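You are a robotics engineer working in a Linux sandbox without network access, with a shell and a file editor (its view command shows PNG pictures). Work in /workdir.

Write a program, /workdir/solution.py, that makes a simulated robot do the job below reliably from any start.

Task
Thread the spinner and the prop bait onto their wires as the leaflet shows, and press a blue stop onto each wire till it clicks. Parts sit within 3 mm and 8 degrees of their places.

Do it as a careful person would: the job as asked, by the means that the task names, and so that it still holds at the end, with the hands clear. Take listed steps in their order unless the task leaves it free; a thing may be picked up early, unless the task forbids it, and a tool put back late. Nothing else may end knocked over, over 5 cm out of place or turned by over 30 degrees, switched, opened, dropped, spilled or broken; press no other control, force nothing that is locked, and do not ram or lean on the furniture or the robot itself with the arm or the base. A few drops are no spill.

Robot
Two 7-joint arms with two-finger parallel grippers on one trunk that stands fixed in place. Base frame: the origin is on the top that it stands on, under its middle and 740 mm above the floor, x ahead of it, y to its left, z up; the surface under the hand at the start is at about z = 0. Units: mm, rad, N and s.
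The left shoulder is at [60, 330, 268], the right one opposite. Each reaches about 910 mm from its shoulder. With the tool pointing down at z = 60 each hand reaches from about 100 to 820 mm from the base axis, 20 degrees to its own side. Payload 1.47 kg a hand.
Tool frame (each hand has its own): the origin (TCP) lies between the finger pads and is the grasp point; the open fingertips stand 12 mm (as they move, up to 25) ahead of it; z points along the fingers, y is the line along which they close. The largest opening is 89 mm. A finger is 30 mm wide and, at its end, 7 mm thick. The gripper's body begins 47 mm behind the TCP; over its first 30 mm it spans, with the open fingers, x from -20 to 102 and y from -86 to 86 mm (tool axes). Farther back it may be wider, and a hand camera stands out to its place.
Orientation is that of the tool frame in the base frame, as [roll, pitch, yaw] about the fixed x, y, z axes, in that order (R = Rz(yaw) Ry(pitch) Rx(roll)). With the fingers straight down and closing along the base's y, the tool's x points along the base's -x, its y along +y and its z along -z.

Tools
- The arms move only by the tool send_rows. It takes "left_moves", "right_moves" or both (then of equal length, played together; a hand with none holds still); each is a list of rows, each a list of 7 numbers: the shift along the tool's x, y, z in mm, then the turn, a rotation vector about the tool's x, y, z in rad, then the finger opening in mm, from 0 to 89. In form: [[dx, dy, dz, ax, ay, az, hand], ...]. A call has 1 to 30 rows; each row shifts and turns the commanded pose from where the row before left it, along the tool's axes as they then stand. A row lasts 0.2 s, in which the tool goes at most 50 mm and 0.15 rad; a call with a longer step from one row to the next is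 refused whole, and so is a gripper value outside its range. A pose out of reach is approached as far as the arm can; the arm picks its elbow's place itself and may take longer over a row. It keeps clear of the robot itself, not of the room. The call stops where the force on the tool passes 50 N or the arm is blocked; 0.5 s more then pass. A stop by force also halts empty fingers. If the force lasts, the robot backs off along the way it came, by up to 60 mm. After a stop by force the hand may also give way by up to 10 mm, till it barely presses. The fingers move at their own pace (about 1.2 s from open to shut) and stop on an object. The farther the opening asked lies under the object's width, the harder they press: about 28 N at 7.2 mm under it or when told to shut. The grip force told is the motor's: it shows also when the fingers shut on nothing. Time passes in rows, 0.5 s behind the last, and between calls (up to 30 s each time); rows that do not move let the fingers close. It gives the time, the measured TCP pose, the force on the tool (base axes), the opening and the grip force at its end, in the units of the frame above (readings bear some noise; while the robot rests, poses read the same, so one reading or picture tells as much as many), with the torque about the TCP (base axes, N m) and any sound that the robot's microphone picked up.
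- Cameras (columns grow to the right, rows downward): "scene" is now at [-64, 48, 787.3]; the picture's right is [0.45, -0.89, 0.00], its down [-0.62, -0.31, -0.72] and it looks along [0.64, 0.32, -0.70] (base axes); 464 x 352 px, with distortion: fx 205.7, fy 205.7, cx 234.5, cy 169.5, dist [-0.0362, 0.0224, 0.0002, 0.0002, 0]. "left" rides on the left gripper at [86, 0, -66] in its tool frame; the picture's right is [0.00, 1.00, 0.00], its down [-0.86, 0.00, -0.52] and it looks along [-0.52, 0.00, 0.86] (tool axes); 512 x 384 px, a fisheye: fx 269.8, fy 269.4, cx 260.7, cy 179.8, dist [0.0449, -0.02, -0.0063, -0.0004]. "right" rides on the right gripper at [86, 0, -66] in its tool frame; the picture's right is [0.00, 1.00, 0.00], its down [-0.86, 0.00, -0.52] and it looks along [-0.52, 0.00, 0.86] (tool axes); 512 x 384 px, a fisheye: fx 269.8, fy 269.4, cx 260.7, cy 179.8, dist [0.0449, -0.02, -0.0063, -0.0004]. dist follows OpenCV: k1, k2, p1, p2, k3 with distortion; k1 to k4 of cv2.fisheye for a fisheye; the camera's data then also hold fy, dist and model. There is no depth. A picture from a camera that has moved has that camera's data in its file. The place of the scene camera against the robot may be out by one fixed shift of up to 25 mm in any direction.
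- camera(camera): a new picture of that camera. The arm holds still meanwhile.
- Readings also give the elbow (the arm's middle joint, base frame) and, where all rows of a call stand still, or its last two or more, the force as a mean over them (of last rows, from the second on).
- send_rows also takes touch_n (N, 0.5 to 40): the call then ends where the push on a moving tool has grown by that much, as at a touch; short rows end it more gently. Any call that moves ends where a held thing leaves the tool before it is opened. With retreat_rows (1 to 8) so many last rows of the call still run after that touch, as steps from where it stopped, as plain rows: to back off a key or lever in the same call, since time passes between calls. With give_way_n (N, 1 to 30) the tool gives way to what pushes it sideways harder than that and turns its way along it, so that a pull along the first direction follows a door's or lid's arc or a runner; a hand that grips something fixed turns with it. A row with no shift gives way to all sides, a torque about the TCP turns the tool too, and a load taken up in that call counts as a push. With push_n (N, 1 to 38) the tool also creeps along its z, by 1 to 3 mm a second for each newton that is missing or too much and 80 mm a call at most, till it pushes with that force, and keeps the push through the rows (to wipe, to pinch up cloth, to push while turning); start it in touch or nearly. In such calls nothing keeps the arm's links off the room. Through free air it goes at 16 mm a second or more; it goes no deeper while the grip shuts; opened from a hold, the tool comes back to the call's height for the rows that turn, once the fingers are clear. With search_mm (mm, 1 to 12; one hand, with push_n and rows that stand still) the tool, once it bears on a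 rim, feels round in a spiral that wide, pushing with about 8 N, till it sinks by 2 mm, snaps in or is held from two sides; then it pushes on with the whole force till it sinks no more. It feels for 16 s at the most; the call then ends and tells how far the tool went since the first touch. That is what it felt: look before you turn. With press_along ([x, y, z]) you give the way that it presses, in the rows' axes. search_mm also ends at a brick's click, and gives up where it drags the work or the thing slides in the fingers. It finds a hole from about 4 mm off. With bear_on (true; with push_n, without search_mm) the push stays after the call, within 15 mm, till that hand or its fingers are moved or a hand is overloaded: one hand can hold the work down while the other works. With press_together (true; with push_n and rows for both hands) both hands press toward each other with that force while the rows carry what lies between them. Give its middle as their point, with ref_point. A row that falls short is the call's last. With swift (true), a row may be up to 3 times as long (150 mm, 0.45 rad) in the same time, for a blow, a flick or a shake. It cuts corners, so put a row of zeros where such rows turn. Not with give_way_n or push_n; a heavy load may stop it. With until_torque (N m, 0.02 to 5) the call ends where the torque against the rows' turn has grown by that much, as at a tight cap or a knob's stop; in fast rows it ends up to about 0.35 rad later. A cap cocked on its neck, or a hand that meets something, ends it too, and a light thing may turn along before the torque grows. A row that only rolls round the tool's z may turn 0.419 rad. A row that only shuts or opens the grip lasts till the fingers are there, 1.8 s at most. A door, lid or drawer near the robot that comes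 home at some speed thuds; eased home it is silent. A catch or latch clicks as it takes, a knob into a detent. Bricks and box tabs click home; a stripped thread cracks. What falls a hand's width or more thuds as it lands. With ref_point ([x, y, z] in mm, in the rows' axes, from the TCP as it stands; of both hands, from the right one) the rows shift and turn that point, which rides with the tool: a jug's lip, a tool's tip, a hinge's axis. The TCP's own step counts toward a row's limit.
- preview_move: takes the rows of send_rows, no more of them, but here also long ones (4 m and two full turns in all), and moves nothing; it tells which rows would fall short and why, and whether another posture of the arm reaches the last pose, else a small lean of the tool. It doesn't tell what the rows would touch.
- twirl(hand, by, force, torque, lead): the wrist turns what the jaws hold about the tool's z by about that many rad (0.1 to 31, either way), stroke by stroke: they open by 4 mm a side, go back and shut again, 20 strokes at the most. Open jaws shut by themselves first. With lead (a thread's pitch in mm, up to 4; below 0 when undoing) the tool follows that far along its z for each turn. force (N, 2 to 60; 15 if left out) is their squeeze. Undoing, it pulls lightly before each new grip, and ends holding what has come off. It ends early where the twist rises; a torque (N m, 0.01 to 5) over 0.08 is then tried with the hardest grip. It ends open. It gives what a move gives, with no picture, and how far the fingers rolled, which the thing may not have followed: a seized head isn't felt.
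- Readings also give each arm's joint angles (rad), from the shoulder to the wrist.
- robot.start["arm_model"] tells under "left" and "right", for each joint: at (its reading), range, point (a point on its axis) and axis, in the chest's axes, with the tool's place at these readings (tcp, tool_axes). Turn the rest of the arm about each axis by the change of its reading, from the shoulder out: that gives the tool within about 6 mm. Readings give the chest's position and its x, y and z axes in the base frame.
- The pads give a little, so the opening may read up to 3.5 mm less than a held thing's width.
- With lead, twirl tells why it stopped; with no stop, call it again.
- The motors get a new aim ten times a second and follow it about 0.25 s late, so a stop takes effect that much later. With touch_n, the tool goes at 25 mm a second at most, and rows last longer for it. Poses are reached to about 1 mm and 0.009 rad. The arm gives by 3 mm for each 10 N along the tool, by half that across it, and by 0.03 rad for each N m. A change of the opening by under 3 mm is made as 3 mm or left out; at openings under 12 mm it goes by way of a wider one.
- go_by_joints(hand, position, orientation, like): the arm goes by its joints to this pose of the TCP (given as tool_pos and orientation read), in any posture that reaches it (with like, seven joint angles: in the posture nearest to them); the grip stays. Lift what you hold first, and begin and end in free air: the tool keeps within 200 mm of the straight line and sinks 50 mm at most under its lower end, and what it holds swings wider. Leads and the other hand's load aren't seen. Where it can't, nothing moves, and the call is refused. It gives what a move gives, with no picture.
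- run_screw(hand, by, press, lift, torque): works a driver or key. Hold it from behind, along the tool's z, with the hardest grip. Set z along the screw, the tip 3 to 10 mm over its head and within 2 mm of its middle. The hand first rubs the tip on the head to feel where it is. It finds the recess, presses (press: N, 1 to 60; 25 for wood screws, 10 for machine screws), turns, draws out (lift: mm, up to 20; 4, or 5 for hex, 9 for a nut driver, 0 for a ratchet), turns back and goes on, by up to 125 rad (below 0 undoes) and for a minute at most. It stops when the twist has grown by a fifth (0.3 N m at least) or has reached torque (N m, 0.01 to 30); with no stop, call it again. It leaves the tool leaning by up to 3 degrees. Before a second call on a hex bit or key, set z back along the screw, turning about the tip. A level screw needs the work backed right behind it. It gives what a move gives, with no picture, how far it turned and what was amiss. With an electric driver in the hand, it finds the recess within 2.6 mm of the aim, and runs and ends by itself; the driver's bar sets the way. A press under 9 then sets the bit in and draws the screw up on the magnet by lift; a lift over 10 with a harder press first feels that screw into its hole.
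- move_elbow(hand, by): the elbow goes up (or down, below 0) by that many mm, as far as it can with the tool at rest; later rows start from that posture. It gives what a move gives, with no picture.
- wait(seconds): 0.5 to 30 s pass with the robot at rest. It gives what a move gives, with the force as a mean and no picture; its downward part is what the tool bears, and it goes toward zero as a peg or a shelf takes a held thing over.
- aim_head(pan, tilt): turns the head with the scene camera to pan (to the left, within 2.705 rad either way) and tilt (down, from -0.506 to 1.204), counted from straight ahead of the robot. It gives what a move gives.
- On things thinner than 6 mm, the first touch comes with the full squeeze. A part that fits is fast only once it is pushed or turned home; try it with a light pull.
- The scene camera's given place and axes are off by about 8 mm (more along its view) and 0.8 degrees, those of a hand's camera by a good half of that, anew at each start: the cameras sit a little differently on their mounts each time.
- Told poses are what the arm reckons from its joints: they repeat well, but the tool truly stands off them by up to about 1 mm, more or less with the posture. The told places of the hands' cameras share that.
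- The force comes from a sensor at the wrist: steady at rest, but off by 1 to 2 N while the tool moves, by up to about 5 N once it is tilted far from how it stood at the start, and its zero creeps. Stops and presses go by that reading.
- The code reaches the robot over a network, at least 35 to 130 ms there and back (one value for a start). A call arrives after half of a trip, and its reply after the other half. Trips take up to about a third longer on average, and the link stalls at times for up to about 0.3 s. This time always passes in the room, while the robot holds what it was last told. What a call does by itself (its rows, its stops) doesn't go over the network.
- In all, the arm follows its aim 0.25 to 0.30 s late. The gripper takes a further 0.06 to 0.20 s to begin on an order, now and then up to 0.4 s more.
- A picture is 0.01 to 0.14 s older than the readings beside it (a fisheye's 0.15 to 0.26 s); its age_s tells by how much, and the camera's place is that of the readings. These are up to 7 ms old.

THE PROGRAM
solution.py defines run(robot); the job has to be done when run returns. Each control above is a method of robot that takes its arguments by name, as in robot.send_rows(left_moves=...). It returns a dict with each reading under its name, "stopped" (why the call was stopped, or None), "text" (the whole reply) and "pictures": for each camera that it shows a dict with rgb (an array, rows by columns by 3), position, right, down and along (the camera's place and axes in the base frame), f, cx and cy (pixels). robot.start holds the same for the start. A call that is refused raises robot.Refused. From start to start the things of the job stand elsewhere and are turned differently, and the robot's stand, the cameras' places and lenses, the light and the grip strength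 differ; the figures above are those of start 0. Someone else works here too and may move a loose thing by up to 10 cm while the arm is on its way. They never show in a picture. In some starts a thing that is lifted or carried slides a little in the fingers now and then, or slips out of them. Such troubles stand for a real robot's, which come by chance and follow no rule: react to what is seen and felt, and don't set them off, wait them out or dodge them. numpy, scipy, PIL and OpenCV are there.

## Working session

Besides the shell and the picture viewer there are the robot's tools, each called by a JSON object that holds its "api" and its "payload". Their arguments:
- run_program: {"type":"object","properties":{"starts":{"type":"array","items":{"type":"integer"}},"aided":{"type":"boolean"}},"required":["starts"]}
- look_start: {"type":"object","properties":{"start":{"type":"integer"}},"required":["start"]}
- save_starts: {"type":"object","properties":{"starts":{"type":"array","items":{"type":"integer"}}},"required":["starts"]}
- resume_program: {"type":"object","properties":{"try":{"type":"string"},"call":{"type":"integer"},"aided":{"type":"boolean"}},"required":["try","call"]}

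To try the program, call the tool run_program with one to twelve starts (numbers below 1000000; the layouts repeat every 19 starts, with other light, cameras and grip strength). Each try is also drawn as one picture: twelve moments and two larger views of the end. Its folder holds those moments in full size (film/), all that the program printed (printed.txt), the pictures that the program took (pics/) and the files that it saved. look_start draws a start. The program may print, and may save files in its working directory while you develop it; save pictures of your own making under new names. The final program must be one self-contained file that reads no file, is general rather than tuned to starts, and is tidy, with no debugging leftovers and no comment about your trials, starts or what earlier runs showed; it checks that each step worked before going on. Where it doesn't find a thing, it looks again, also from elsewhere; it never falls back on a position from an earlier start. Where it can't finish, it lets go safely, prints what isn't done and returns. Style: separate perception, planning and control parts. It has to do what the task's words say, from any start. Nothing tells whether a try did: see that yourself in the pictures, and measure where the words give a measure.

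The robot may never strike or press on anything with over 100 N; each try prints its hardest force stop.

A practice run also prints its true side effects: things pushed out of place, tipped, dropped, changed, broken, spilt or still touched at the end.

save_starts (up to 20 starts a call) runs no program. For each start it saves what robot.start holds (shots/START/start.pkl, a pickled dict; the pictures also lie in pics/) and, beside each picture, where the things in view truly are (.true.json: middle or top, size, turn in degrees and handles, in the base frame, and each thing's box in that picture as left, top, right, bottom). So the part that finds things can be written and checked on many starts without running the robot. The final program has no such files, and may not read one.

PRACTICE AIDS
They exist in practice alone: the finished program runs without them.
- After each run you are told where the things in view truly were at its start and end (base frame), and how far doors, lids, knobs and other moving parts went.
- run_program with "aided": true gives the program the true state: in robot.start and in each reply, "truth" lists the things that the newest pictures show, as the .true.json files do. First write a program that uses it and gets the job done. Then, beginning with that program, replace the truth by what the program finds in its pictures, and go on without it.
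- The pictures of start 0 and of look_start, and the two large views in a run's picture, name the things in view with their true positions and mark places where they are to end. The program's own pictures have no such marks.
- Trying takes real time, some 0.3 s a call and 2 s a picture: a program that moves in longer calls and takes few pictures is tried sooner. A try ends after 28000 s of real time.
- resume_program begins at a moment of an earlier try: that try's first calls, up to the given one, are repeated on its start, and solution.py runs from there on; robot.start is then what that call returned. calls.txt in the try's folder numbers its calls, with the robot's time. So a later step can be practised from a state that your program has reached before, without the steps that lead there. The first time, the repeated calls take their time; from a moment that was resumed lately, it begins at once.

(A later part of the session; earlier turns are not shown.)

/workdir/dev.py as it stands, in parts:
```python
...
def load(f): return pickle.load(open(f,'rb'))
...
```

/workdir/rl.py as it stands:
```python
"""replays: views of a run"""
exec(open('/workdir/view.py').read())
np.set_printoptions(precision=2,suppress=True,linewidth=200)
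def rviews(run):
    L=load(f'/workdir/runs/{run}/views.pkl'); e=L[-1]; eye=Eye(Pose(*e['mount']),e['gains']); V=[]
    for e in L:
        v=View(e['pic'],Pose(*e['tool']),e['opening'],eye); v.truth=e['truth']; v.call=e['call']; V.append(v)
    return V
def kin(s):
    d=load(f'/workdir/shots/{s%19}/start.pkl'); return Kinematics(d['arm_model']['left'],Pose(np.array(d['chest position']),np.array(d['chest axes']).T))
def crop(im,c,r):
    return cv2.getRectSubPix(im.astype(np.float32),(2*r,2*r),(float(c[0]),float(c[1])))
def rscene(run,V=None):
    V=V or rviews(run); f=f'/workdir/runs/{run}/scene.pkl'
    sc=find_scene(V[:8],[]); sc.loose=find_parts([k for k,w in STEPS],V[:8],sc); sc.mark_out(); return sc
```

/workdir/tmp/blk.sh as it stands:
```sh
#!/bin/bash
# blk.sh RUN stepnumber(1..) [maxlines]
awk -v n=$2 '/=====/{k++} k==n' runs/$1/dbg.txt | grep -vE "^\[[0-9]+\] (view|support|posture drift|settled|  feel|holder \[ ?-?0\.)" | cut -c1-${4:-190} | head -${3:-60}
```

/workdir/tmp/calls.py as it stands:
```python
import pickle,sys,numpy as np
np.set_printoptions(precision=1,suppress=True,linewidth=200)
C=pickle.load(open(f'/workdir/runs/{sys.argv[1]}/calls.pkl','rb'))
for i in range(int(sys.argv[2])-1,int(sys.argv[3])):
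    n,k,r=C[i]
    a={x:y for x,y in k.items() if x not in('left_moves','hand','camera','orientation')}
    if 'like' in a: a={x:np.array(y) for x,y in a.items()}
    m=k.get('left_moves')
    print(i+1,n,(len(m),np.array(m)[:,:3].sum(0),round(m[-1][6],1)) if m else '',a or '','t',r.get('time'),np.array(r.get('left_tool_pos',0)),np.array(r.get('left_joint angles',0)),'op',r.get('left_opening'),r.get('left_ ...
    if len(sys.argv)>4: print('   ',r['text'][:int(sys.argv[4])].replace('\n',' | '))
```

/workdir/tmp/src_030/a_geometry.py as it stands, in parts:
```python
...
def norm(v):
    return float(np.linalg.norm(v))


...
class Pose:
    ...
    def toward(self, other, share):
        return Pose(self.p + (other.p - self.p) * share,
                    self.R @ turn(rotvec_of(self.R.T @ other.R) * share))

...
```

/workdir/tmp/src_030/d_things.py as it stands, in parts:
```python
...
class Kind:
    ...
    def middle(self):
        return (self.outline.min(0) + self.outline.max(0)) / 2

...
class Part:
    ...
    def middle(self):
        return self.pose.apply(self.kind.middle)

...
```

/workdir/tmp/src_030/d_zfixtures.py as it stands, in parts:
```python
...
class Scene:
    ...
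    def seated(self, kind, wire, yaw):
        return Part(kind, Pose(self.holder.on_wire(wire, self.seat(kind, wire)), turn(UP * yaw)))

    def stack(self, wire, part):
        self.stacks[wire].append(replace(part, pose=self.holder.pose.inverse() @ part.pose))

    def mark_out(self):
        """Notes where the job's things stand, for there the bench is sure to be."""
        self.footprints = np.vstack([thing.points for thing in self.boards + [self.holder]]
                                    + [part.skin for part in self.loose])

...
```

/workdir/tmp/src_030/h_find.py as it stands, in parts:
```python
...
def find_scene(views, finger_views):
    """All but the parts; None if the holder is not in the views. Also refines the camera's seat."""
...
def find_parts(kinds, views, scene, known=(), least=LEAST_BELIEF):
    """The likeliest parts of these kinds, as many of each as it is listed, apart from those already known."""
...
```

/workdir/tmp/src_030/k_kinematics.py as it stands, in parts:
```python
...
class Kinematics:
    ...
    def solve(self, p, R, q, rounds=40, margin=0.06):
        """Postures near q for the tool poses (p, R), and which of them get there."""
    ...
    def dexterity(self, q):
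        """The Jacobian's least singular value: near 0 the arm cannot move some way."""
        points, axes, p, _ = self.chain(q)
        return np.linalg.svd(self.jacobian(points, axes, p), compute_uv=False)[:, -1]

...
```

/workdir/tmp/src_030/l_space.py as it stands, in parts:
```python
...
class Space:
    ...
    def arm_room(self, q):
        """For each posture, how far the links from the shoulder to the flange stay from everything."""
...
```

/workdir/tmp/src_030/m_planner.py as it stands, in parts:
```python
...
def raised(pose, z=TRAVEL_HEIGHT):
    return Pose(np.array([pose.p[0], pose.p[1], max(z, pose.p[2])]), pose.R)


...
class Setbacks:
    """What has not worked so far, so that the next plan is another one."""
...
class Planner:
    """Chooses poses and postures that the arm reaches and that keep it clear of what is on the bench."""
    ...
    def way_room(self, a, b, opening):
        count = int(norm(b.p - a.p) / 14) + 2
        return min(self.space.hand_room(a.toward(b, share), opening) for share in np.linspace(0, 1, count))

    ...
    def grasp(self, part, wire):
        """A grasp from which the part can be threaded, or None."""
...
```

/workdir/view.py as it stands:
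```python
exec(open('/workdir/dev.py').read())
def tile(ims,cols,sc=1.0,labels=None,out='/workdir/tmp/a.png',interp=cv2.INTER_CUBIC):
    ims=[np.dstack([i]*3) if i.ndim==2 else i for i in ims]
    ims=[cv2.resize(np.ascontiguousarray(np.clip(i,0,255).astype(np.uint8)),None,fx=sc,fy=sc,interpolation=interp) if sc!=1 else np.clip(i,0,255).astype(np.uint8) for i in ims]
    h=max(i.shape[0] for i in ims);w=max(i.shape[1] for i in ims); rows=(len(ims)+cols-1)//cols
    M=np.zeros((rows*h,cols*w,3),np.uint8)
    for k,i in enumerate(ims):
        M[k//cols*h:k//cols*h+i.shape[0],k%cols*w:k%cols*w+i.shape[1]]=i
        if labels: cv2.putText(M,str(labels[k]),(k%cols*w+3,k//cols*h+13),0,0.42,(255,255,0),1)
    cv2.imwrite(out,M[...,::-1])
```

```bash
cd /workdir; cat > tmp/t57.py <<'E'
exec(open('/workdir/rl.py').read()); np.set_printoptions(precision=2)
for run,call,kind,n,xy in (('030_start5',698,WHITE_BEAD,9,(458,334)),('030_start36',186,BODY,4,(377,386))):
    s=int(run.split('start')[1]); V=rviews(run); sc=find_scene(V[:9],[]); sc.loose=find_parts([k for k,w in STEPS],V[:9],sc); sc.mark_out(); K=kin(s)
    C=load(f'runs/{run}/calls.pkl'); q=np.array(C[call-2][2]['left_joint angles'])
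    for k,w in STEPS[:n]: sc.stack(w,sc.seated(k,w,sc.holder.yaw))
    p=min(sc.loose,key=lambda p:norm(p.middle[:2]-xy)); sc.loose=[x for x in sc.loose if x is p or x.kind in [k for k,w in STEPS[n+1:]]]
    P=Planner(K,sc,q,Setbacks(),p); g=P.grasp(p,STEPS[n][1]); print(run,q,g.posture,P.tool.gap(g.hover),P.way_room(P.tool,g.hover,g.opening))
    for pose in (g.hover,g.tool):
        q,good=K.solve(pose.p,pose.R,q,25,0.1); print(q,good,P.space.arm_room(q),K.dexterity(q))
    q=g.posture; print('planned')
    for pose in (raised(g.hover),raised(g.hover).toward(g.hover,.6),g.hover,g.aside,g.tool):
        q,good=K.solve(pose.p,pose.R,q,25,0.1); print(q,good,P.space.arm_room(q),K.dexterity(q))
E
python tmp/t57.py; bash tmp/blk.sh 030_start35 1 60; python tmp/calls.py 030_start35 40 112 | cut -c1-230
```

```text
030_start5 [-0.85 -0.06  0.81  2.73  2.52  0.42 -2.74] [-1.   -1.07  0.74  2.78  1.45  1.01 -1.32] (1.464242194749505, 0.0053760162361008446) 20.0
[[-0.85 -0.05  0.81  2.73  2.52  0.41 -2.74]] [ True] [40.] [0.18]
[[-0.64  0.12  0.54  2.7   2.67  0.47 -2.95]] [False] [40.] [0.23]
planned
[[-1.   -1.07  0.74  2.78  1.45  1.01 -1.32]] [ True] [40.] [0.4]
[[-1.08 -0.84  1.12  2.88  1.97  0.81 -1.73]] [ True] [40.] [0.28]
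[[-1.43 -0.65  1.54  2.83  2.36  0.81 -2.12]] [ True] [40.] [0.26]
[[-1.12 -0.7   1.21  3.02  2.26  0.81 -2.08]] [ True] [40.] [0.22]
[[-1.74 -0.47  1.81  2.78  2.5   0.76 -2.41]] [ True] [40.] [0.24]
030_start36 [-0.66 -0.5   0.76  2.98  2.79  0.26 -2.42] [ 0.44 -0.8  -0.17  2.7   2.34 -0.63 -2.17] (1.6239331857397306, 0.008696294408018645) 20.0
[[-0.66 -0.5   0.76  2.98  2.8   0.26 -2.42]] [ True] [40.] [0.18]
[[-1.02 -0.35  1.06  2.98  2.95  0.45 -2.63]] [False] [40.] [0.17]
planned
[[ 0.44 -0.8  -0.17  2.7   2.34 -0.63 -2.17]] [ True] [40.] [0.27]
[[-0.16 -0.69  0.42  3.    2.18 -0.07 -1.75]] [ True] [40.] [0.11]
[[-0.84 -0.67  1.12  3.03  2.6   0.35 -1.98]] [ True] [40.] [0.18]
[[-0.67 -0.67  1.17  2.94  2.68  0.17 -1.87]] [ True] [40.] [0.2]
[[-1.17 -0.66  1.49  3.01  2.82  0.54 -2.08]] [ True] [40.] [0.21]
[30] ===== propeller prop bait 37.2
[30] grasp [442.8 220.2  26. ] az 37 lean 34 Lt 34 pad [-11.2   0.   21. ] z 7  op 24.5 [ 0.5 -0.5  0.   2.5 -0.7  1.   1.5]
[39] again propeller [443.  218.5  25.7] [0. 0. 1.] 1.0 2
[45] closed 10.5 [ 0.2  0.3 -0.3]
[46] load [-0.2  0.  -0.3]
[47] load [-0.1 -0.2 -0.4]
[48] in hand 0.2 score 146 next 88
[48] thread plan -55 -180 51.83783783783784 [-0.5  0.2 -0.1  1.7  0.7  1.2 -1.8]
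[48] low way [array([440.6, 217.7,  85.2]), array([495.7, 337.5,  72. ]), array([518.5, 387.2,  66.4]), array([518.5, 387.2, 222.4])]
[52] in hand -0.4 score 338 next 215
[52] cannot go on [-2.8 -1.   2.   2.  -1.6 -1.4  0.6]
[53] thread plan -55 -180 51.83783783783784 [-0.9  0.2  0.4  1.8  0.5  1.2 -1.7]
[53] low way None
[54] short 55.5 0.0
[56] short 55.2 0.0
[57] in hand 0.2 score 373 next 214
[58] short 55.1 0.01
[59] short 55.1 0.0
[60] short 55.5 0.0
[60] thread plan -55 -180 51.83783783783784 [-0.9  0.2  0.4  1.8  0.5  1.2 -1.7]
[60] low way None
[61] short 55.6 0.0
[63] short 55.1 0.0
[64] in hand -0.0 score 377 next 222
[65] short 55.3 0.0
[66] short 55.6 0.0
[67] short 55.4 0.01
[68] short 55.2 0.0
[69] short 54.9 0.0
[70] short 55.0 0.01
[71] short 55.5 0.0
[72] short 55.3 0.0
[73] short 55.5 0.01
[73] thread plan -55 -180 51.83783783783784 [-0.9  0.2  0.4  1.8  0.5  1.2 -1.7]
[73] low way None
[74] short 55.2 0.0
[76] short 54.8 0.0
[77] in hand -0.0 score 382 next 223
[78] short 54.9 0.01
[79] short 55.4 0.0
[80] short 55.2 0.01
[81] short 55.3 0.0
[82] short 55.3 0.0
[83] short 55.4 0.01
[84] short 55.4 0.0
[85] short 55.4 0.01
[86] short 55.8 0.0
[87] short 55.4 0.0
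[88] short 55.4 0.0
[89] short 55.3 0.01
[89] thread plan -55 -180 51.83783783783784 [-0.9  0.2  0.4  1.8  0.5  1.2 -1.7]
[89] low way None
[90] short 55.3 0.0
[92] short 55.4 0.0
[93] in hand -0.0 score 378 next 223
[94] short 55.1 0.01
[95] short 55.5 0.0
[96] short 55.6 0.01
[97] short 55.4 0.0
[98] short 55.2 0.0
40 send_rows (1, array([-0.7,  1.4, -0.5]), 24.5)  t 81.7 [441.2 217.2  85.6] [ 0.3 -0.   0.1  2.6 -1.2  0.6  2.1] op 24.0 0.0  
41 send_rows (4, array([-5.9,  0. ,  8.7]), 24.5)  t 83.1 [441.3 216.6  74.9] [ 0.3 -0.   0.1  2.6 -1.2  0.5  2.1] op 24.0 0.1  
42 send_rows (3, array([ 0.2, -0.6, -0.2]), 24.5)  t 84.4 [440.7 217.6  74.8] [ 0.3 -0.   0.1  2.6 -1.2  0.5  2.1] op 24.0 0.1  
43 send_rows (3, array([ 0.1,  0.6, -0.3]), 24.5)  t 85.7 [441.4 217.2  75.8] [ 0.3 -0.   0.1  2.6 -1.2  0.5  2.1] op 24.0 0.1  
44 send_rows (7, array([-13.8,  -0.1,  20.3]), 24.5) {'touch_n': 4} t 88.1 [441.1 217.2  50.4] [ 0.3  0.1  0.1  2.6 -1.4  0.5  2.3] op 24.0 0.0  
45 send_rows (1, array([0., 0., 0.]), 0.0)  t 89.4 [441.2 217.4  50.4] [ 0.3  0.1  0.1  2.6 -1.4  0.5  2.3] op 10.5 26.3  
46 send_rows (3, array([ 3.4,  0. , -5. ]), 0.0)  t 90.6 [440.8 217.1  56.9] [ 0.3  0.1  0.1  2.6 -1.3  0.5  2.2] op 10.5 26.5  
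47 send_rows (6, array([ 15.9,   0. , -23.5]), 0.0)  t 92.5 [441.  217.2  85.5] [ 0.3 -0.   0.1  2.6 -1.2  0.6  2.1] op 10.5 26.1  
48 camera   t None 0 0 op None None  
49 send_rows (12, array([  46.8, -107.1,   48.4]), 0.0)  t 97.6 [495.6 338.2  71.8] [-2.4 -0.8  1.9  2.4 -1.3 -1.2  0.9] op 10.5 26.2  
50 camera   t None 0 0 op None None  
51 send_rows (6, array([-13.9, -52.7,  -2.7]), 0.0)  t 99.6 [518.7 387.3  65.9] [-2.8 -1.   2.   2.  -1.6 -1.4  0.6] op 10.5 26.3  
52 camera   t None 0 0 op None None  
53 send_rows (7, array([ 113.8,    0. , -168.8]), 0.0)  t 102.1 [518.3 386.9 269.5] [-2.7 -0.7  1.8  1.7 -1.9 -1.5  1.1] op 10.5 25.8  
54 send_rows (7, array([ -75.9, -123.6,    6.3]), 0.0)  t 104.0 [560.2 460.9 240.5] [-3.1 -0.9  2.   1.4 -1.8 -1.7  1.1] op 10.5 26.4  
55 camera   t None 0 0 op None None  
56 send_rows (6, array([ -0., 100.,  -0.]), 0.0)  t 106.0 [478.3 403.1 238.9] [-2.7 -0.6  1.8  1.9 -2.  -1.5  0.9] op 10.5 25.8  
57 camera   t None 0 0 op None None  
58 send_rows (4, array([ 36.6, -49.8,  24.6]), 0.0)  t 107.8 [543.8 396.3 239.3] [-2.8 -0.8  1.9  1.7 -1.9 -1.6  1.1] op 10.5 26.2  
59 send_rows (3, array([-3.9,  0. ,  5.8]), 0.0)  t 109.0 [544.3 396.2 232.6] [-2.8 -0.8  1.9  1.7 -1.8 -1.5  1.1] op 10.5 25.8  
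60 send_rows (1, array([ 3.9,  0. , -5.8]), 0.0)  t 109.9 [544.  395.8 239.4] [-2.8 -0.8  1.9  1.6 -1.9 -1.5  1.1] op 10.5 25.6  
61 send_rows (5, array([-37.2, -50. , -25.1]), 0.0)  t 112.0 [559.3 461.  239.5] [-3.1 -0.9  2.   1.4 -1.8 -1.7  1.1] op 10.5 26.2  
62 camera   t None 0 0 op None None  
63 send_rows (6, array([  0., 100.,   0.]), 0.0)  t 114.1 [477.3 404.  239.2] [-2.7 -0.6  1.8  1.9 -2.  -1.5  0.9] op 10.5 25.7  
64 camera   t None 0 0 op None None  
65 send_rows (4, array([ 37.1, -49.9,  25.1]), 0.0)  t 115.9 [544.5 395.5 239.1] [-2.8 -0.8  1.9  1.6 -1.9 -1.5  1.1] op 10.5 25.7  
66 send_rows (3, array([-3.9,  0. ,  5.8]), 0.0)  t 117.2 [544.4 395.5 232.7] [-2.8 -0.8  1.9  1.7 -1.9 -1.5  1.1] op 10.5 25.6  
67 send_rows (1, array([ 3.9,  0. , -5.8]), 0.0)  t 118.1 [544.4 395.7 239.7] [-2.8 -0.8  1.9  1.6 -1.9 -1.6  1.1] op 10.5 25.7  
68 send_rows (1, array([2.1, 0. , 1.4]), 0.0)  t 119.0 [545.6 393.9 239.2] [-2.8 -0.8  1.9  1.6 -1.9 -1.5  1.1] op 10.5 26.0  
69 send_rows (3, array([-3.9,  0. ,  5.8]), 0.0)  t 120.3 [545.6 394.4 232.6] [-2.8 -0.8  1.9  1.7 -1.8 -1.5  1.1] op 10.5 25.5  
70 send_rows (1, array([ 3.9,  0. , -5.8]), 0.0)  t 121.2 [545.5 394.1 239.2] [-2.8 -0.8  1.9  1.6 -1.9 -1.6  1.1] op 10.5 25.8  
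71 send_rows (1, array([-4.1, -0. , -2.8]), 0.0)  t 122.2 [542.8 397.7 239.5] [-2.8 -0.8  1.9  1.7 -1.9 -1.6  1.1] op 10.5 26.1  
72 send_rows (3, array([-3.9,  0. ,  5.8]), 0.0)  t 123.5 [542.9 397.7 232.2] [-2.8 -0.8  1.9  1.7 -1.8 -1.5  1. ] op 10.5 25.8  
73 send_rows (1, array([ 3.9,  0. , -5.8]), 0.0)  t 124.4 [542.6 397.8 239.5] [-2.8 -0.8  1.9  1.7 -1.9 -1.6  1.1] op 10.5 26.1  
74 send_rows (5, array([-35.1, -50. , -23.7]), 0.0)  t 126.5 [559.4 461.4 239.6] [-3.1 -0.9  2.   1.4 -1.8 -1.7  1.1] op 10.5 26.6  
75 camera   t None 0 0 op None None  
76 send_rows (6, array([  0., 100.,  -0.]), 0.0)  t 128.6 [477.4 404.1 239. ] [-2.7 -0.6  1.8  1.9 -2.  -1.5  0.9] op 10.5 26.0  
77 camera   t None 0 0 op None None  
78 send_rows (4, array([ 37.1, -52.5,  25. ]), 0.0)  t 130.3 [546.5 397.5 238.9] [-2.8 -0.8  1.9  1.6 -1.8 -1.6  1.1] op 10.5 25.8  
79 send_rows (3, array([-3.9,  0. ,  5.8]), 0.0)  t 131.6 [546.2 397.3 232.7] [-2.8 -0.8  1.9  1.7 -1.8 -1.6  1.1] op 10.5 26.4  
80 send_rows (1, array([ 3.9,  0. , -5.8]), 0.0)  t 132.4 [546.4 397.2 239.2] [-2.8 -0.8  1.9  1.6 -1.8 -1.6  1.1] op 10.5 26.1  
81 send_rows (1, array([0., 5., 0.]), 0.0)  t 133.4 [542.1 394.3 239.1] [-2.8 -0.8  1.9  1.7 -1.9 -1.6  1.1] op 10.5 26.0  
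82 send_rows (3, array([-3.9,  0. ,  5.8]), 0.0)  t 134.7 [542.2 394.4 232.5] [-2.8 -0.8  1.9  1.7 -1.8 -1.5  1. ] op 10.5 25.8  
83 send_rows (1, array([ 3.9,  0. , -5.8]), 0.0)  t 135.6 [542.3 394.2 239.4] [-2.8 -0.8  1.9  1.7 -1.9 -1.6  1.1] op 10.5 26.3  
84 send_rows (1, array([ 4.1, -2.5,  2.8]), 0.0)  t 136.5 [547.  391.8 239.8] [-2.8 -0.8  1.9  1.6 -1.8 -1.6  1.1] op 10.5 26.1  
85 send_rows (3, array([-3.9,  0. ,  5.8]), 0.0)  t 137.8 [547.  391.5 232. ] [-2.8 -0.8  1.9  1.7 -1.9 -1.5  1.1] op 10.5 25.6  
86 send_rows (1, array([ 3.9,  0. , -5.8]), 0.0)  t 138.7 [547.1 391.3 239.7] [-2.8 -0.8  1.9  1.6 -1.9 -1.5  1.1] op 10.5 25.2  
87 send_rows (1, array([-8.3,  0. , -5.6]), 0.0)  t 139.6 [541.3 399.8 239.5] [-2.8 -0.8  1.9  1.7 -1.9 -1.6  1.1] op 10.5 26.1  
88 send_rows (3, array([-3.9,  0. ,  5.8]), 0.0)  t 140.9 [541.2 399.8 232.3] [-2.8 -0.8  1.9  1.7 -1.9 -1.5  1. ] op 10.5 26.0  
89 send_rows (1, array([ 3.9,  0. , -5.8]), 0.0)  t 141.8 [541.3 399.9 239.4] [-2.8 -0.8  1.9  1.7 -1.9 -1.6  1.1] op 10.5 25.2  
90 send_rows (5, array([-33.1, -50. , -22.3]), 0.0)  t 143.8 [559.4 461.3 239.5] [-3.1 -0.9  2.   1.4 -1.8 -1.7  1.1] op 10.5 26.0  
91 camera   t None 0 0 op None None  
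92 send_rows (6, array([  0., 100.,   0.]), 0.0)  t 146.1 [477.2 403.6 238.9] [-2.7 -0.6  1.8  1.9 -2.  -1.5  0.9] op 10.5 25.6  
93 camera   t None 0 0 op None None  
94 send_rows (4, array([ 39.6, -53.2,  26.7]), 0.0)  t 147.8 [548.7 395.2 238.7] [-2.8 -0.8  1.9  1.6 -1.9 -1.5  1.1] op 10.5 25.3  
95 send_rows (3, array([-3.9,  0. ,  5.8]), 0.0)  t 149.1 [548.6 395.1 232.7] [-2.8 -0.8  1.9  1.6 -1.8 -1.5  1.1] op 10.5 26.0  
96 send_rows (1, array([ 3.9,  0. , -5.8]), 0.0)  t 150.0 [548.4 394.9 239. ] [-2.8 -0.8  1.9  1.6 -1.9 -1.6  1.1] op 10.5 26.5  
97 send_rows (1, array([-5. , -0. , -3.4]), 0.0)  t 150.9 [545.7 399.8 239.5] [-2.8 -0.8  1.9  1.6 -1.9 -1.6  1.1] op 10.5 25.5  
98 send_rows (3, array([-3.9,  0. ,  5.8]), 0.0)  t 152.2 [545.5 400.2 232.5] [-2.8 -0.8  1.9  1.6 -1.8 -1.5  1.1] op 10.5 26.4  
99 send_rows (1, array([ 3.9,  0. , -5.8]), 0.0)  t 153.0 [545.3 399.9 239.1] [-2.8 -0.8  1.9  1.6 -1.9 -1.6  1.1] op 10.5 26.1  
100 send_rows (1, array([-0.,  6., -0.]), 0.0)  t 154.0 [540.4 396.6 239.1] [-2.8 -0.8  1.9  1.7 -1.9 -1.5  1.1] op 10.5 25.8  
101 send_rows (3, array([-3.9,  0. ,  5.8]), 0.0)  t 155.3 [540.3 396.6 232. ] [-2.8 -0.8  1.9  1.7 -1.9 -1.5  1. ] op 10.5 26.3  
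102 send_rows (1, array([ 3.9,  0. , -5.8]), 0.0)  t 156.2 [540.4 396.4 239.4] [-2.8 -0.8  1.9  1.7 -1.9 -1.6  1.1] op 10.5 25.8  
103 send_rows (1, array([5. , 0. , 3.4]), 0.0)  t 157.1 [543.9 392.  239.4] [-2.8 -0.8  1.9  1.7 -1.9 -1.5  1.1] op 10.5 25.6  
104 send_rows (3, array([-3.9,  0. ,  5.8]), 0.0)  t 158.4 [543.9 391.8 231.8] [-2.8 -0.8  1.9  1.7 -1.8 -1.5  1.1] op 10.5 26.2  
105 send_rows (1, array([ 3.9,  0. , -5.8]), 0.0)  t 159.3 [543.8 391.9 238.8] [-2.8 -0.8  1.9  1.7 -1.9 -1.6  1.1] op 10.5 26.6  
106 send_rows (10, array([-62.8, 112.4, 145.2]), 0.0)  t 162.4 [491.5 284.9  82.9] [-1.8 -0.7  1.6  2.7 -1.1 -0.7  1.3] op 10.5 25.2  
107 send_rows (7, array([ 119.6,   -0. , -164.6]), 0.0)  t 164.5 [491.5 283.6 286.5] [-1.5 -0.8  1.   2.2 -2.  -1.   2.2] op 10.5 25.8  
108 go_by_joints  {'position': array([497.7, 295.6, 282.4]), 'like': array([-1.2, -0.6,  0.9,  2.9, -0.8, -0.9,  0.8])} t 167.1 [497.6 295.8 282.4] [-1.1 -0.6  0.8  2.9 -0.8 -0.8  0.7] op 10.5 25.9  
109 go_by_joints  {'position': array([507.2, 312.9, 276.3]), 'like': array([-0.7, -0.6,  0.7,  2.9, -0.3, -0.4,  0.5])} t 168.8 [506.9 312.8 276.3] [-0.7 -0.6  0.7  2.9 -0.2 -0.4  0.4] op 10.5 25.8  
110 go_by_joints  {'position': array([516.9, 330. , 270. ]), 'like': array([ 0.1, -0.4, -0.1,  2.6, -0.1,  0.3,  0. ])} t 170.5 [517.  329.9 270.4] [ 0.  -0.4 -0.   2.6 -0.1  0.3  0. ] op 10.5 26.4  
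111 send_rows (9, array([-129. ,    0. ,  177.6]), 0.0)  t 173.0 [516.8 330.   50. ] [-0.1  0.3  0.1  2.7  0.1 -0.5 -0.1] op 10.5 26.0  
112 send_rows (11, array([-12.9,   0. ,  17.8]), 0.0) {'touch_n': 3} t 176.2 [517.1 330.2  31. ] [-0.1  0.4  0.1  2.7  0.1 -0.6 -0.1] op 10.5 25.9 stopped in row 11 (left hand): the force on the tool changed 
```

```bash
cd /workdir; python - <<'E'
exec(open('/workdir/rl.py').read())
C=load('runs/030_start35/calls.pkl')
for i in (48,50,53,453): print(i+1,C[i][2]['text'][:700].replace('\n',' | '),'\n')
import collections,re,glob
cnt=collections.Counter()
for f in glob.glob('runs/0[23]*/calls.pkl'):
    for n,k,r in load(f):
        if n in('send_rows','go_by_joints'):
            for l in r['text'].split('\n'):
                if not re.match(r'(left|right|time|chest|head)[_: ]',l): cnt[n+': '+re.sub(r'-?[\d.]+','#',l)[:260]]+=1
for k,v in cnt.most_common(40): print(v,k)
E
```

```text
49 time: 97.6 | left_tool_pos: [495.6, 338.2, 71.8] | left_orientation: [3.134, -0.593, -0.496] | left_force: [0.1, 0.0, 0.0] | left_mean force: [-0.12, -0.24, 0.0] | left_moment: [0.01, 0.02, 0.0] | left_opening: 10.5 | left_grip_force: 26.2 | left_joint angles: [-2.389, -0.829, 1.874, 2.449, -1.326, -1.168, 0.871] | left_elbow: [260.0, 211.9, 454.2] | right_tool_pos: [329.7, -200.1, 349.7] | right_orientation: [-3.142, 0.0, -3.142] | right_force: [0.3, 0.1, -0.1] | right_mean force: [0.13, -0.04, -0.42] | right_moment: [-0.01, 0.03, 0.01] | right_opening: 88.8 | right_grip_force: 0.2 | right_joint angles: [0.257, -0.611, 0.134, 2.232, 0.077, 1.517, -2.78] | right_elbow: [-62.8, -355.1, 538.2] | left joints allow a turn about the  

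51 time: 99.6 | left_tool_pos: [518.7, 387.3, 65.9] | left_orientation: [-3.138, -0.59, -0.964] | left_force: [-0.1, -0.1, 0.0] | left_mean force: [-0.07, -0.06, 0.21] | left_moment: [0.02, 0.0, 0.02] | left_opening: 10.5 | left_grip_force: 26.3 | left_joint angles: [-2.789, -1.016, 2.026, 1.991, -1.56, -1.428, 0.641] | left_elbow: [321.0, 284.0, 403.1] | right_tool_pos: [329.7, -200.1, 349.6] | right_orientation: [-3.142, 0.0, -3.142] | right_force: [0.0, 0.1, -0.6] | right_mean force: [0.2, -0.05, -0.4] | right_moment: [0.0, 0.01, 0.02] | right_opening: 88.8 | right_grip_force: 0.1 | right_joint angles: [0.257, -0.611, 0.134, 2.232, 0.077, 1.517, -2.78] | right_elbow: [-62.8, -355.1, 538.2] | left joints allow a turn about the to 

54 time: 104.0 | left_tool_pos: [560.2, 460.9, 240.5] | left_orientation: [-3.14, -0.59, -0.956] | left_force: [-0.2, -0.1, 0.1] | left_moment: [0.03, 0.0, 0.02] | left_opening: 10.5 | left_grip_force: 26.4 | left_joint angles: [-3.058, -0.89, 1.981, 1.379, -1.805, -1.66, 1.086] | left_elbow: [304.0, 358.0, 435.9] | left hand out of reach, approached as far as the arm can: row 4 (row 4: joint 1, 6 at its end (1 is at the shoulder); short by 26.0 mm and 0.0 rad) | right_tool_pos: [329.7, -200.1, 349.6] | right_orientation: [-3.142, 0.0, -3.142] | right_force: [0.4, 0.0, -0.5] | right_moment: [0.01, 0.05, 0.02] | right_opening: 88.8 | right_grip_force: 0.1 | right_joint angles: [0.257, -0.611, 0.133, 2.232, 0.077, 1.517, -2.78] 

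454 time: 735.7 | left_tool_pos: [273.2, 186.0, 109.6] | left_orientation: [3.138, -0.805, -0.988] | left_force: [-0.8, 0.3, 0.0] | left_moment: [-0.04, -0.07, 0.07] | left_opening: 28.8 | left_grip_force: 0.1 | left_joint angles: [1.045, -0.86, -0.878, 3.0, 2.714, -0.162, 2.724] | left_elbow: [-6.1, 523.1, 485.2] | left hand out of reach, approached as far as the arm can: row 7 (row 7: the arm would meet the robot's body; short by 28.0 mm and 0.0 rad) | right_tool_pos: [329.6, -200.2, 349.6] | right_orientation: [-3.142, 0.0, -3.142] | right_force: [0.9, 0.1, 0.3] | right_moment: [-0.02, 0.14, 0.0] | right_opening: 88.8 | right_grip_force: 0.0 | right_joint angles: [0.264, -0.611, 0.127, 2.232, 0.073, 1.515, -2.777] | right_elb 

694 send_rows: stopped in row # (left hand): the force on the tool changed by as much as was asked; the commanded pose now lies on the row's line, as far along as the tool got
59 send_rows: heard: snap
54 send_rows: heard: thud
16 send_rows: stopped in row # (left hand): the held thing left the tool; the commanded pose is now the measured one
5 send_rows: heard: thud, thud
4 go_by_joints: stopped (left hand): the held thing left the tool; the commanded pose is now the measured one
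3 go_by_joints: heard: thud
1 go_by_joints: heard: thud, thud, thud
```

```bash
cd /workdir; python - <<'E'
exec(open('/workdir/rl.py').read())
C=load('runs/030_start35/calls.pkl')
print(C[53][2]['text'][800:]); print(C[53][2].keys()); print(np.round(C[53][1]['left_moves'],2)); print(C[55][2]['text'][-600:])
import collections,re,glob
cnt=collections.Counter()
for f in glob.glob('runs/0[23]*/calls.pkl'):
    for i,(n,k,r) in enumerate(load(f)):
        if n in('send_rows','go_by_joints'):
            for l in r['text'].split('\n'):
                if re.match(r'(left|right) hand',l): print(f[5:18],i+1,l[:200])
E
python tmp/calls.py 030_start35 446 470 | cut -c1-200
```

```text
chest position: [-0.2, 0.0, 268.1]
chest axes: [[1.0, 0.0, 0.0], [0.0, 1.0, 0.0], [0.0, 0.0, 1.0]]
head pan, tilt: [0.386, 0.853]
dict_keys(['stopped', 'text', 'time', 'left_tool_pos', 'left_orientation', 'left_force', 'left_moment', 'left_opening', 'left_grip_force', 'left_joint angles', 'left_elbow', 'left hand out of reach, approached as far as the arm can', 'right_tool_pos', 'right_orientation', 'right_force', 'right_moment', 'right_opening', 'right_grip_force', 'right_joint angles', 'right_elbow', "left joints allow a turn about the tool's z of", 'chest position', 'chest axes', 'head pan, tilt'])
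[[-15.24 -24.68   1.21   0.    -0.    -0.     0.  ]
 [-15.21 -24.7    1.23   0.     0.    -0.     0.  ]
 [-15.18 -24.71   1.25   0.     0.    -0.     0.  ]
 [-15.15 -24.73   1.27   0.    -0.    -0.     0.  ]
 [-15.13 -24.75   1.29   0.     0.    -0.     0.  ]
 [  0.     0.     0.     0.     0.     0.     0.  ]
 [  0.     0.     0.     0.     0.     0.     0.  ]]
618, 1.782, 1.934, -1.972, -1.492, 0.915]
left_elbow: [241.9, 294.2, 501.2]
right_tool_pos: [329.6, -200.2, 349.6]
right_orientation: [-3.142, 0.0, -3.142]
right_force: [0.5, 0.0, -0.4]
right_mean force: [0.32, -0.04, -0.38]
right_moment: [0.01, 0.08, 0.02]
right_opening: 88.8
right_grip_force: 0.1
right_joint angles: [0.257, -0.611, 0.133, 2.232, 0.077, 1.517, -2.78]
right_elbow: [-62.8, -355.1, 538.2]
left joints allow a turn about the tool's z of: [4.189, -2.094]
chest position: [-0.2, 0.0, 268.1]
chest axes: [[1.0, 0.0, 0.0], [0.0, 1.0, 0.0], [0.0, 0.0, 1.0]]
head pan, tilt: [0.386, 0.853]
022_start12/c 459 left hand out of reach, approached as far as the arm can: row 2 (row 2: the arm would meet the robot's body; short by 26.0 mm and 0.0 rad)
030_start35/c 54 left hand out of reach, approached as far as the arm can: row 4 (row 4: joint 1, 6 at its end (1 is at the shoulder); short by 26.0 mm and 0.0 rad)
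030_start35/c 454 left hand out of reach, approached as far as the arm can: row 7 (row 7: the arm would meet the robot's body; short by 28.0 mm and 0.0 rad)
030_start32/c 192 left hand out of reach, approached as far as the arm can: row 2 (row 2: the arm would meet the robot's body; short by 4.0 mm and 0.0 rad)
021_start12/c 189 left hand out of reach, approached as far as the arm can: row 4 (row 4: the arm would meet the robot's body; short by 7.0 mm and 0.0 rad)
022_start13/c 352 left hand out of reach, approached as far as the arm can: row 1 (row 1: the arm would meet the robot's body; short by 3.0 mm and 0.0 rad)
023_start2/ca 595 left hand out of reach, approached as far as the arm can: row 7 (row 7: the arm would meet the robot's body; short by 17.0 mm and 0.0 rad)
023_start3/ca 196 left hand out of reach, approached as far as the arm can: row 2 (row 2: the arm would meet the robot's body; short by 26.0 mm and 0.0 rad)
023_start12/c 181 left hand out of reach, approached as far as the arm can: row 1 (row 1: the arm would meet the robot's body; short by 3.0 mm and 0.0 rad)
021_start0/ca 747 left hand out of reach, approached as far as the arm can: row 3 (row 3: the arm would meet the robot's body; short by 5.0 mm and 0.0 rad)
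021_start4/ca 235 left hand out of reach, approached as far as the arm can: row 1 (row 1: joint 7 at its end (1 is at the shoulder); short by 12.0 mm and 0.0 rad)
021_start4/ca 237 left hand out of reach, approached as far as the arm can: row 1 (row 1: joint 7 at its end (1 is at the shoulder); short by 12.0 mm and 0.0 rad)
021_start4/ca 238 left hand out of reach, approached as far as the arm can: row 1 (row 1: joint 7 at its end (1 is at the shoulder); short by 24.0 mm and 0.0 rad)
021_start4/ca 239 left hand out of reach, approached as far as the arm can: row 1 (row 1: joint 7 at its end (1 is at the shoulder); short by 24.0 mm and 0.0 rad)
446 go_by_joints  {'position': array([495.9, 340.1, 270.2]), 'like': array([ 0.3, -0.2,  0.1,  2.3,  2.1, -0.6, -0.8])} t 723.1 [495.6 339.8 270.2] [ 0.3 -0.2  0.1  2.3  2.1 -0.6 -0.8] op 38.7 0.1  
447 go_by_joints  {'position': array([464.7, 318.3, 270.2]), 'like': array([ 0.4, -0.3,  0.1,  2.4,  2.2, -0.6, -0.1])} t 724.8 [464.9 318.6 270.1] [ 0.4 -0.3  0.1  2.4  2.2 -0.6 -0.1] op 38.7 0.0  
448 go_by_joints  {'position': array([433.5, 296.5, 270.1]), 'like': array([ 0.5, -0.4, -0. ,  2.5,  2.3, -0.6,  0.5])} t 726.4 [433.8 296.8 270. ] [ 0.5 -0.4 -0.   2.5  2.3 -0.6  0.5] op 38.7 0.1  
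449 go_by_joints  {'position': array([402.3, 274.7, 270.1]), 'like': array([ 0.6, -0.6, -0.1,  2.5,  2.5, -0.6,  1.1])} t 728.0 [402.8 275.3 270.3] [ 0.6 -0.6 -0.1  2.5  2.5 -0.6  1.1] op 38.7 0.0  
450 go_by_joints  {'position': array([371.2, 252.9, 270.1]), 'like': array([ 0.8, -0.7, -0.3,  2.6,  2.6, -0.6,  1.7])} t 729.5 [371.1 252.9 270.2] [ 0.8 -0.7 -0.3  2.5  2.6 -0.6  1.7] op 38.7 0.0  
451 go_by_joints  {'position': array([340. , 231.1, 270. ]), 'like': array([ 1. , -0.9, -0.5,  2.6,  2.7, -0.7,  2.3])} t 731.0 [340.  231.  269.5] [ 0.9 -0.9 -0.5  2.6  2.8 -0.7  2.2] op 38.7 0.2  
452 go_by_joints  {'position': array([308.8, 209.3, 270. ]), 'like': array([ 1.1, -1. , -0.6,  2.6,  2.8, -0.7,  2.9])} t 732.5 [309.1 209.  269.6] [ 1.1 -1.  -0.6  2.6  2.9 -0.7  2.8] op 38.7 0.1  
453 send_rows (1, array([0., 0., 0.]), 28.2)  t 733.6 [309.1 209.  269.5] [ 1.1 -1.  -0.6  2.6  2.9 -0.7  2.8] op 28.8 0.0  
454 send_rows (9, array([-136.8,   50. ,  132.1]), 28.2)  t 735.7 [273.2 186.  109.6] [ 1.  -0.9 -0.9  3.   2.7 -0.2  2.7] op 28.8 0.1  
455 camera   t None 0 0 op None None  
456 send_rows (5, array([-32.2, -42.6,  31.1]), 28.2)  t 737.5 [309.3 209.3  64.6] [ 1.3 -0.7 -1.3  2.9  2.5 -0.   2.7] op 28.8 0.1  
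457 camera   t None 0 0 op None None  
458 send_rows (1, array([0.7, 1.1, 0.7]), 28.2)  t 739.9 [309.3 208.1  64.6] [ 1.3 -0.7 -1.3  2.9  2.5 -0.   2.7] op 28.8 0.0  
459 send_rows (4, array([-7.6,  0. ,  7.3]), 28.2)  t 741.3 [309.2 208.   54.2] [ 1.3 -0.7 -1.4  2.9  2.5  0.   2.7] op 28.8 0.1  
460 send_rows (3, array([-0.1,  0.8, -0.3]), 28.2)  t 742.6 [308.2 207.6  54.3] [ 1.3 -0.7 -1.4  2.9  2.5  0.   2.7] op 28.8 0.0  
461 send_rows (7, array([-17.7,  -0.1,  17. ]), 28.2) {'touch_n': 4} t 744.8 [307.7 208.2  30.2] [ 1.5 -0.7 -1.6  2.9  2.5  0.1  2.6] op 28.5 0.1  
462 send_rows (1, array([0., 0., 0.]), 0.0)  t 746.0 [307.8 208.3  30.2] [ 1.5 -0.7 -1.6  2.9  2.5  0.1  2.6] op 13.2 26.4  
463 send_rows (3, array([ 4.4, -0.1, -4.1]), 0.0)  t 747.3 [308.1 208.2  36.4] [ 1.4 -0.7 -1.5  2.9  2.5  0.1  2.6] op 13.2 26.0  
464 send_rows (6, array([ 21. ,  -0.6, -19.9]), 0.0)  t 749.2 [308.  208.2  65. ] [ 1.3 -0.7 -1.3  2.9  2.5 -0.   2.6] op 13.2 26.1  
465 camera   t None 0 0 op None None  
466 send_rows (9, array([  19.5, -163.7,   19. ]), 0.0)  t 752.9 [453.3 291.6  66.3] [ 1.6 -0.7 -1.7  2.5  2.5 -0.1  2.7] op 13.2 26.0  
467 camera   t None 0 0 op None None  
468 send_rows (4, array([ 12.7, -51.8,  13.2]), 0.0)  t 754.5 [500.1 318.8  67.2] [ 1.7 -0.7 -1.8  2.4  2.5 -0.1  2.8] op 13.2 26.0  
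469 camera   t None 0 0 op None None  
470 send_rows (6, array([ 112.2,    0. , -108.4]), 0.0)  t 756.7 [499.4 318.9 223.5] [ 1.4 -0.7 -1.3  2.2  2.7 -0.5  2.7] op 13.2 25.7  
```

```bash
cd /workdir && ls && wc -l src/*.py && cat solution.py && cat dev.py && cat tmp/ed.py
```

```text
__pycache__
datalib.py
dev.py
dset.py
explib.py
hooks.py
mont.py
mont2.py
pics
rl.py
runs
shots
solution.py
src
start0
tmp
tools_truth.py
view.py
   117 src/a_geometry.py
    26 src/b_camera.py
    58 src/c_hand.py
   143 src/d_things.py
   190 src/d_zfixtures.py
   186 src/e_view.py
   234 src/f_fit.py
    59 src/g_plan.py
   469 src/h_find.py
    75 src/k_kinematics.py
    65 src/l_space.py
   534 src/m_planner.py
   125 src/p_arm.py
   567 src/q_job.py
  2848 total
exec(open('/workdir/dev.py').read())
_main=run
if os.path.exists('/workdir/tmp/EXP'): exec(open('/workdir/tmp/EXP').read())
def run(robot): dev_run(robot,_main)
"""development helpers: loads the sources into one namespace"""
import glob,pickle,json,os,sys,time
for _f in sorted(glob.glob('/workdir/src/*.py'))+['/workdir/hooks.py']:
    exec(compile(open(_f).read(),_f,'exec'))
def load(f): return pickle.load(open(f,'rb'))
CAMERA_PLACE=CAMERA_MOUNT.p
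class Ed:
    def __init__(s,p): s.p='/workdir/src/'+p if '/' not in p else p; s.s=open(s.p).read()
    def rep(s,a,b):
        assert s.s.count(a)==1,(a,s.s.count(a)); s.s=s.s.replace(a,b); return s
    def between(s,a,b,new):
        assert s.s.count(a)==1,(a,s.s.count(a)); i=s.s.index(a); j=s.s.index(b,i); s.s=s.s[:i]+new+s.s[j:]; return s
    def __enter__(s): return s
    def __exit__(s,t,*a):
        if t is None: open(s.p,'w').write(s.s)
```

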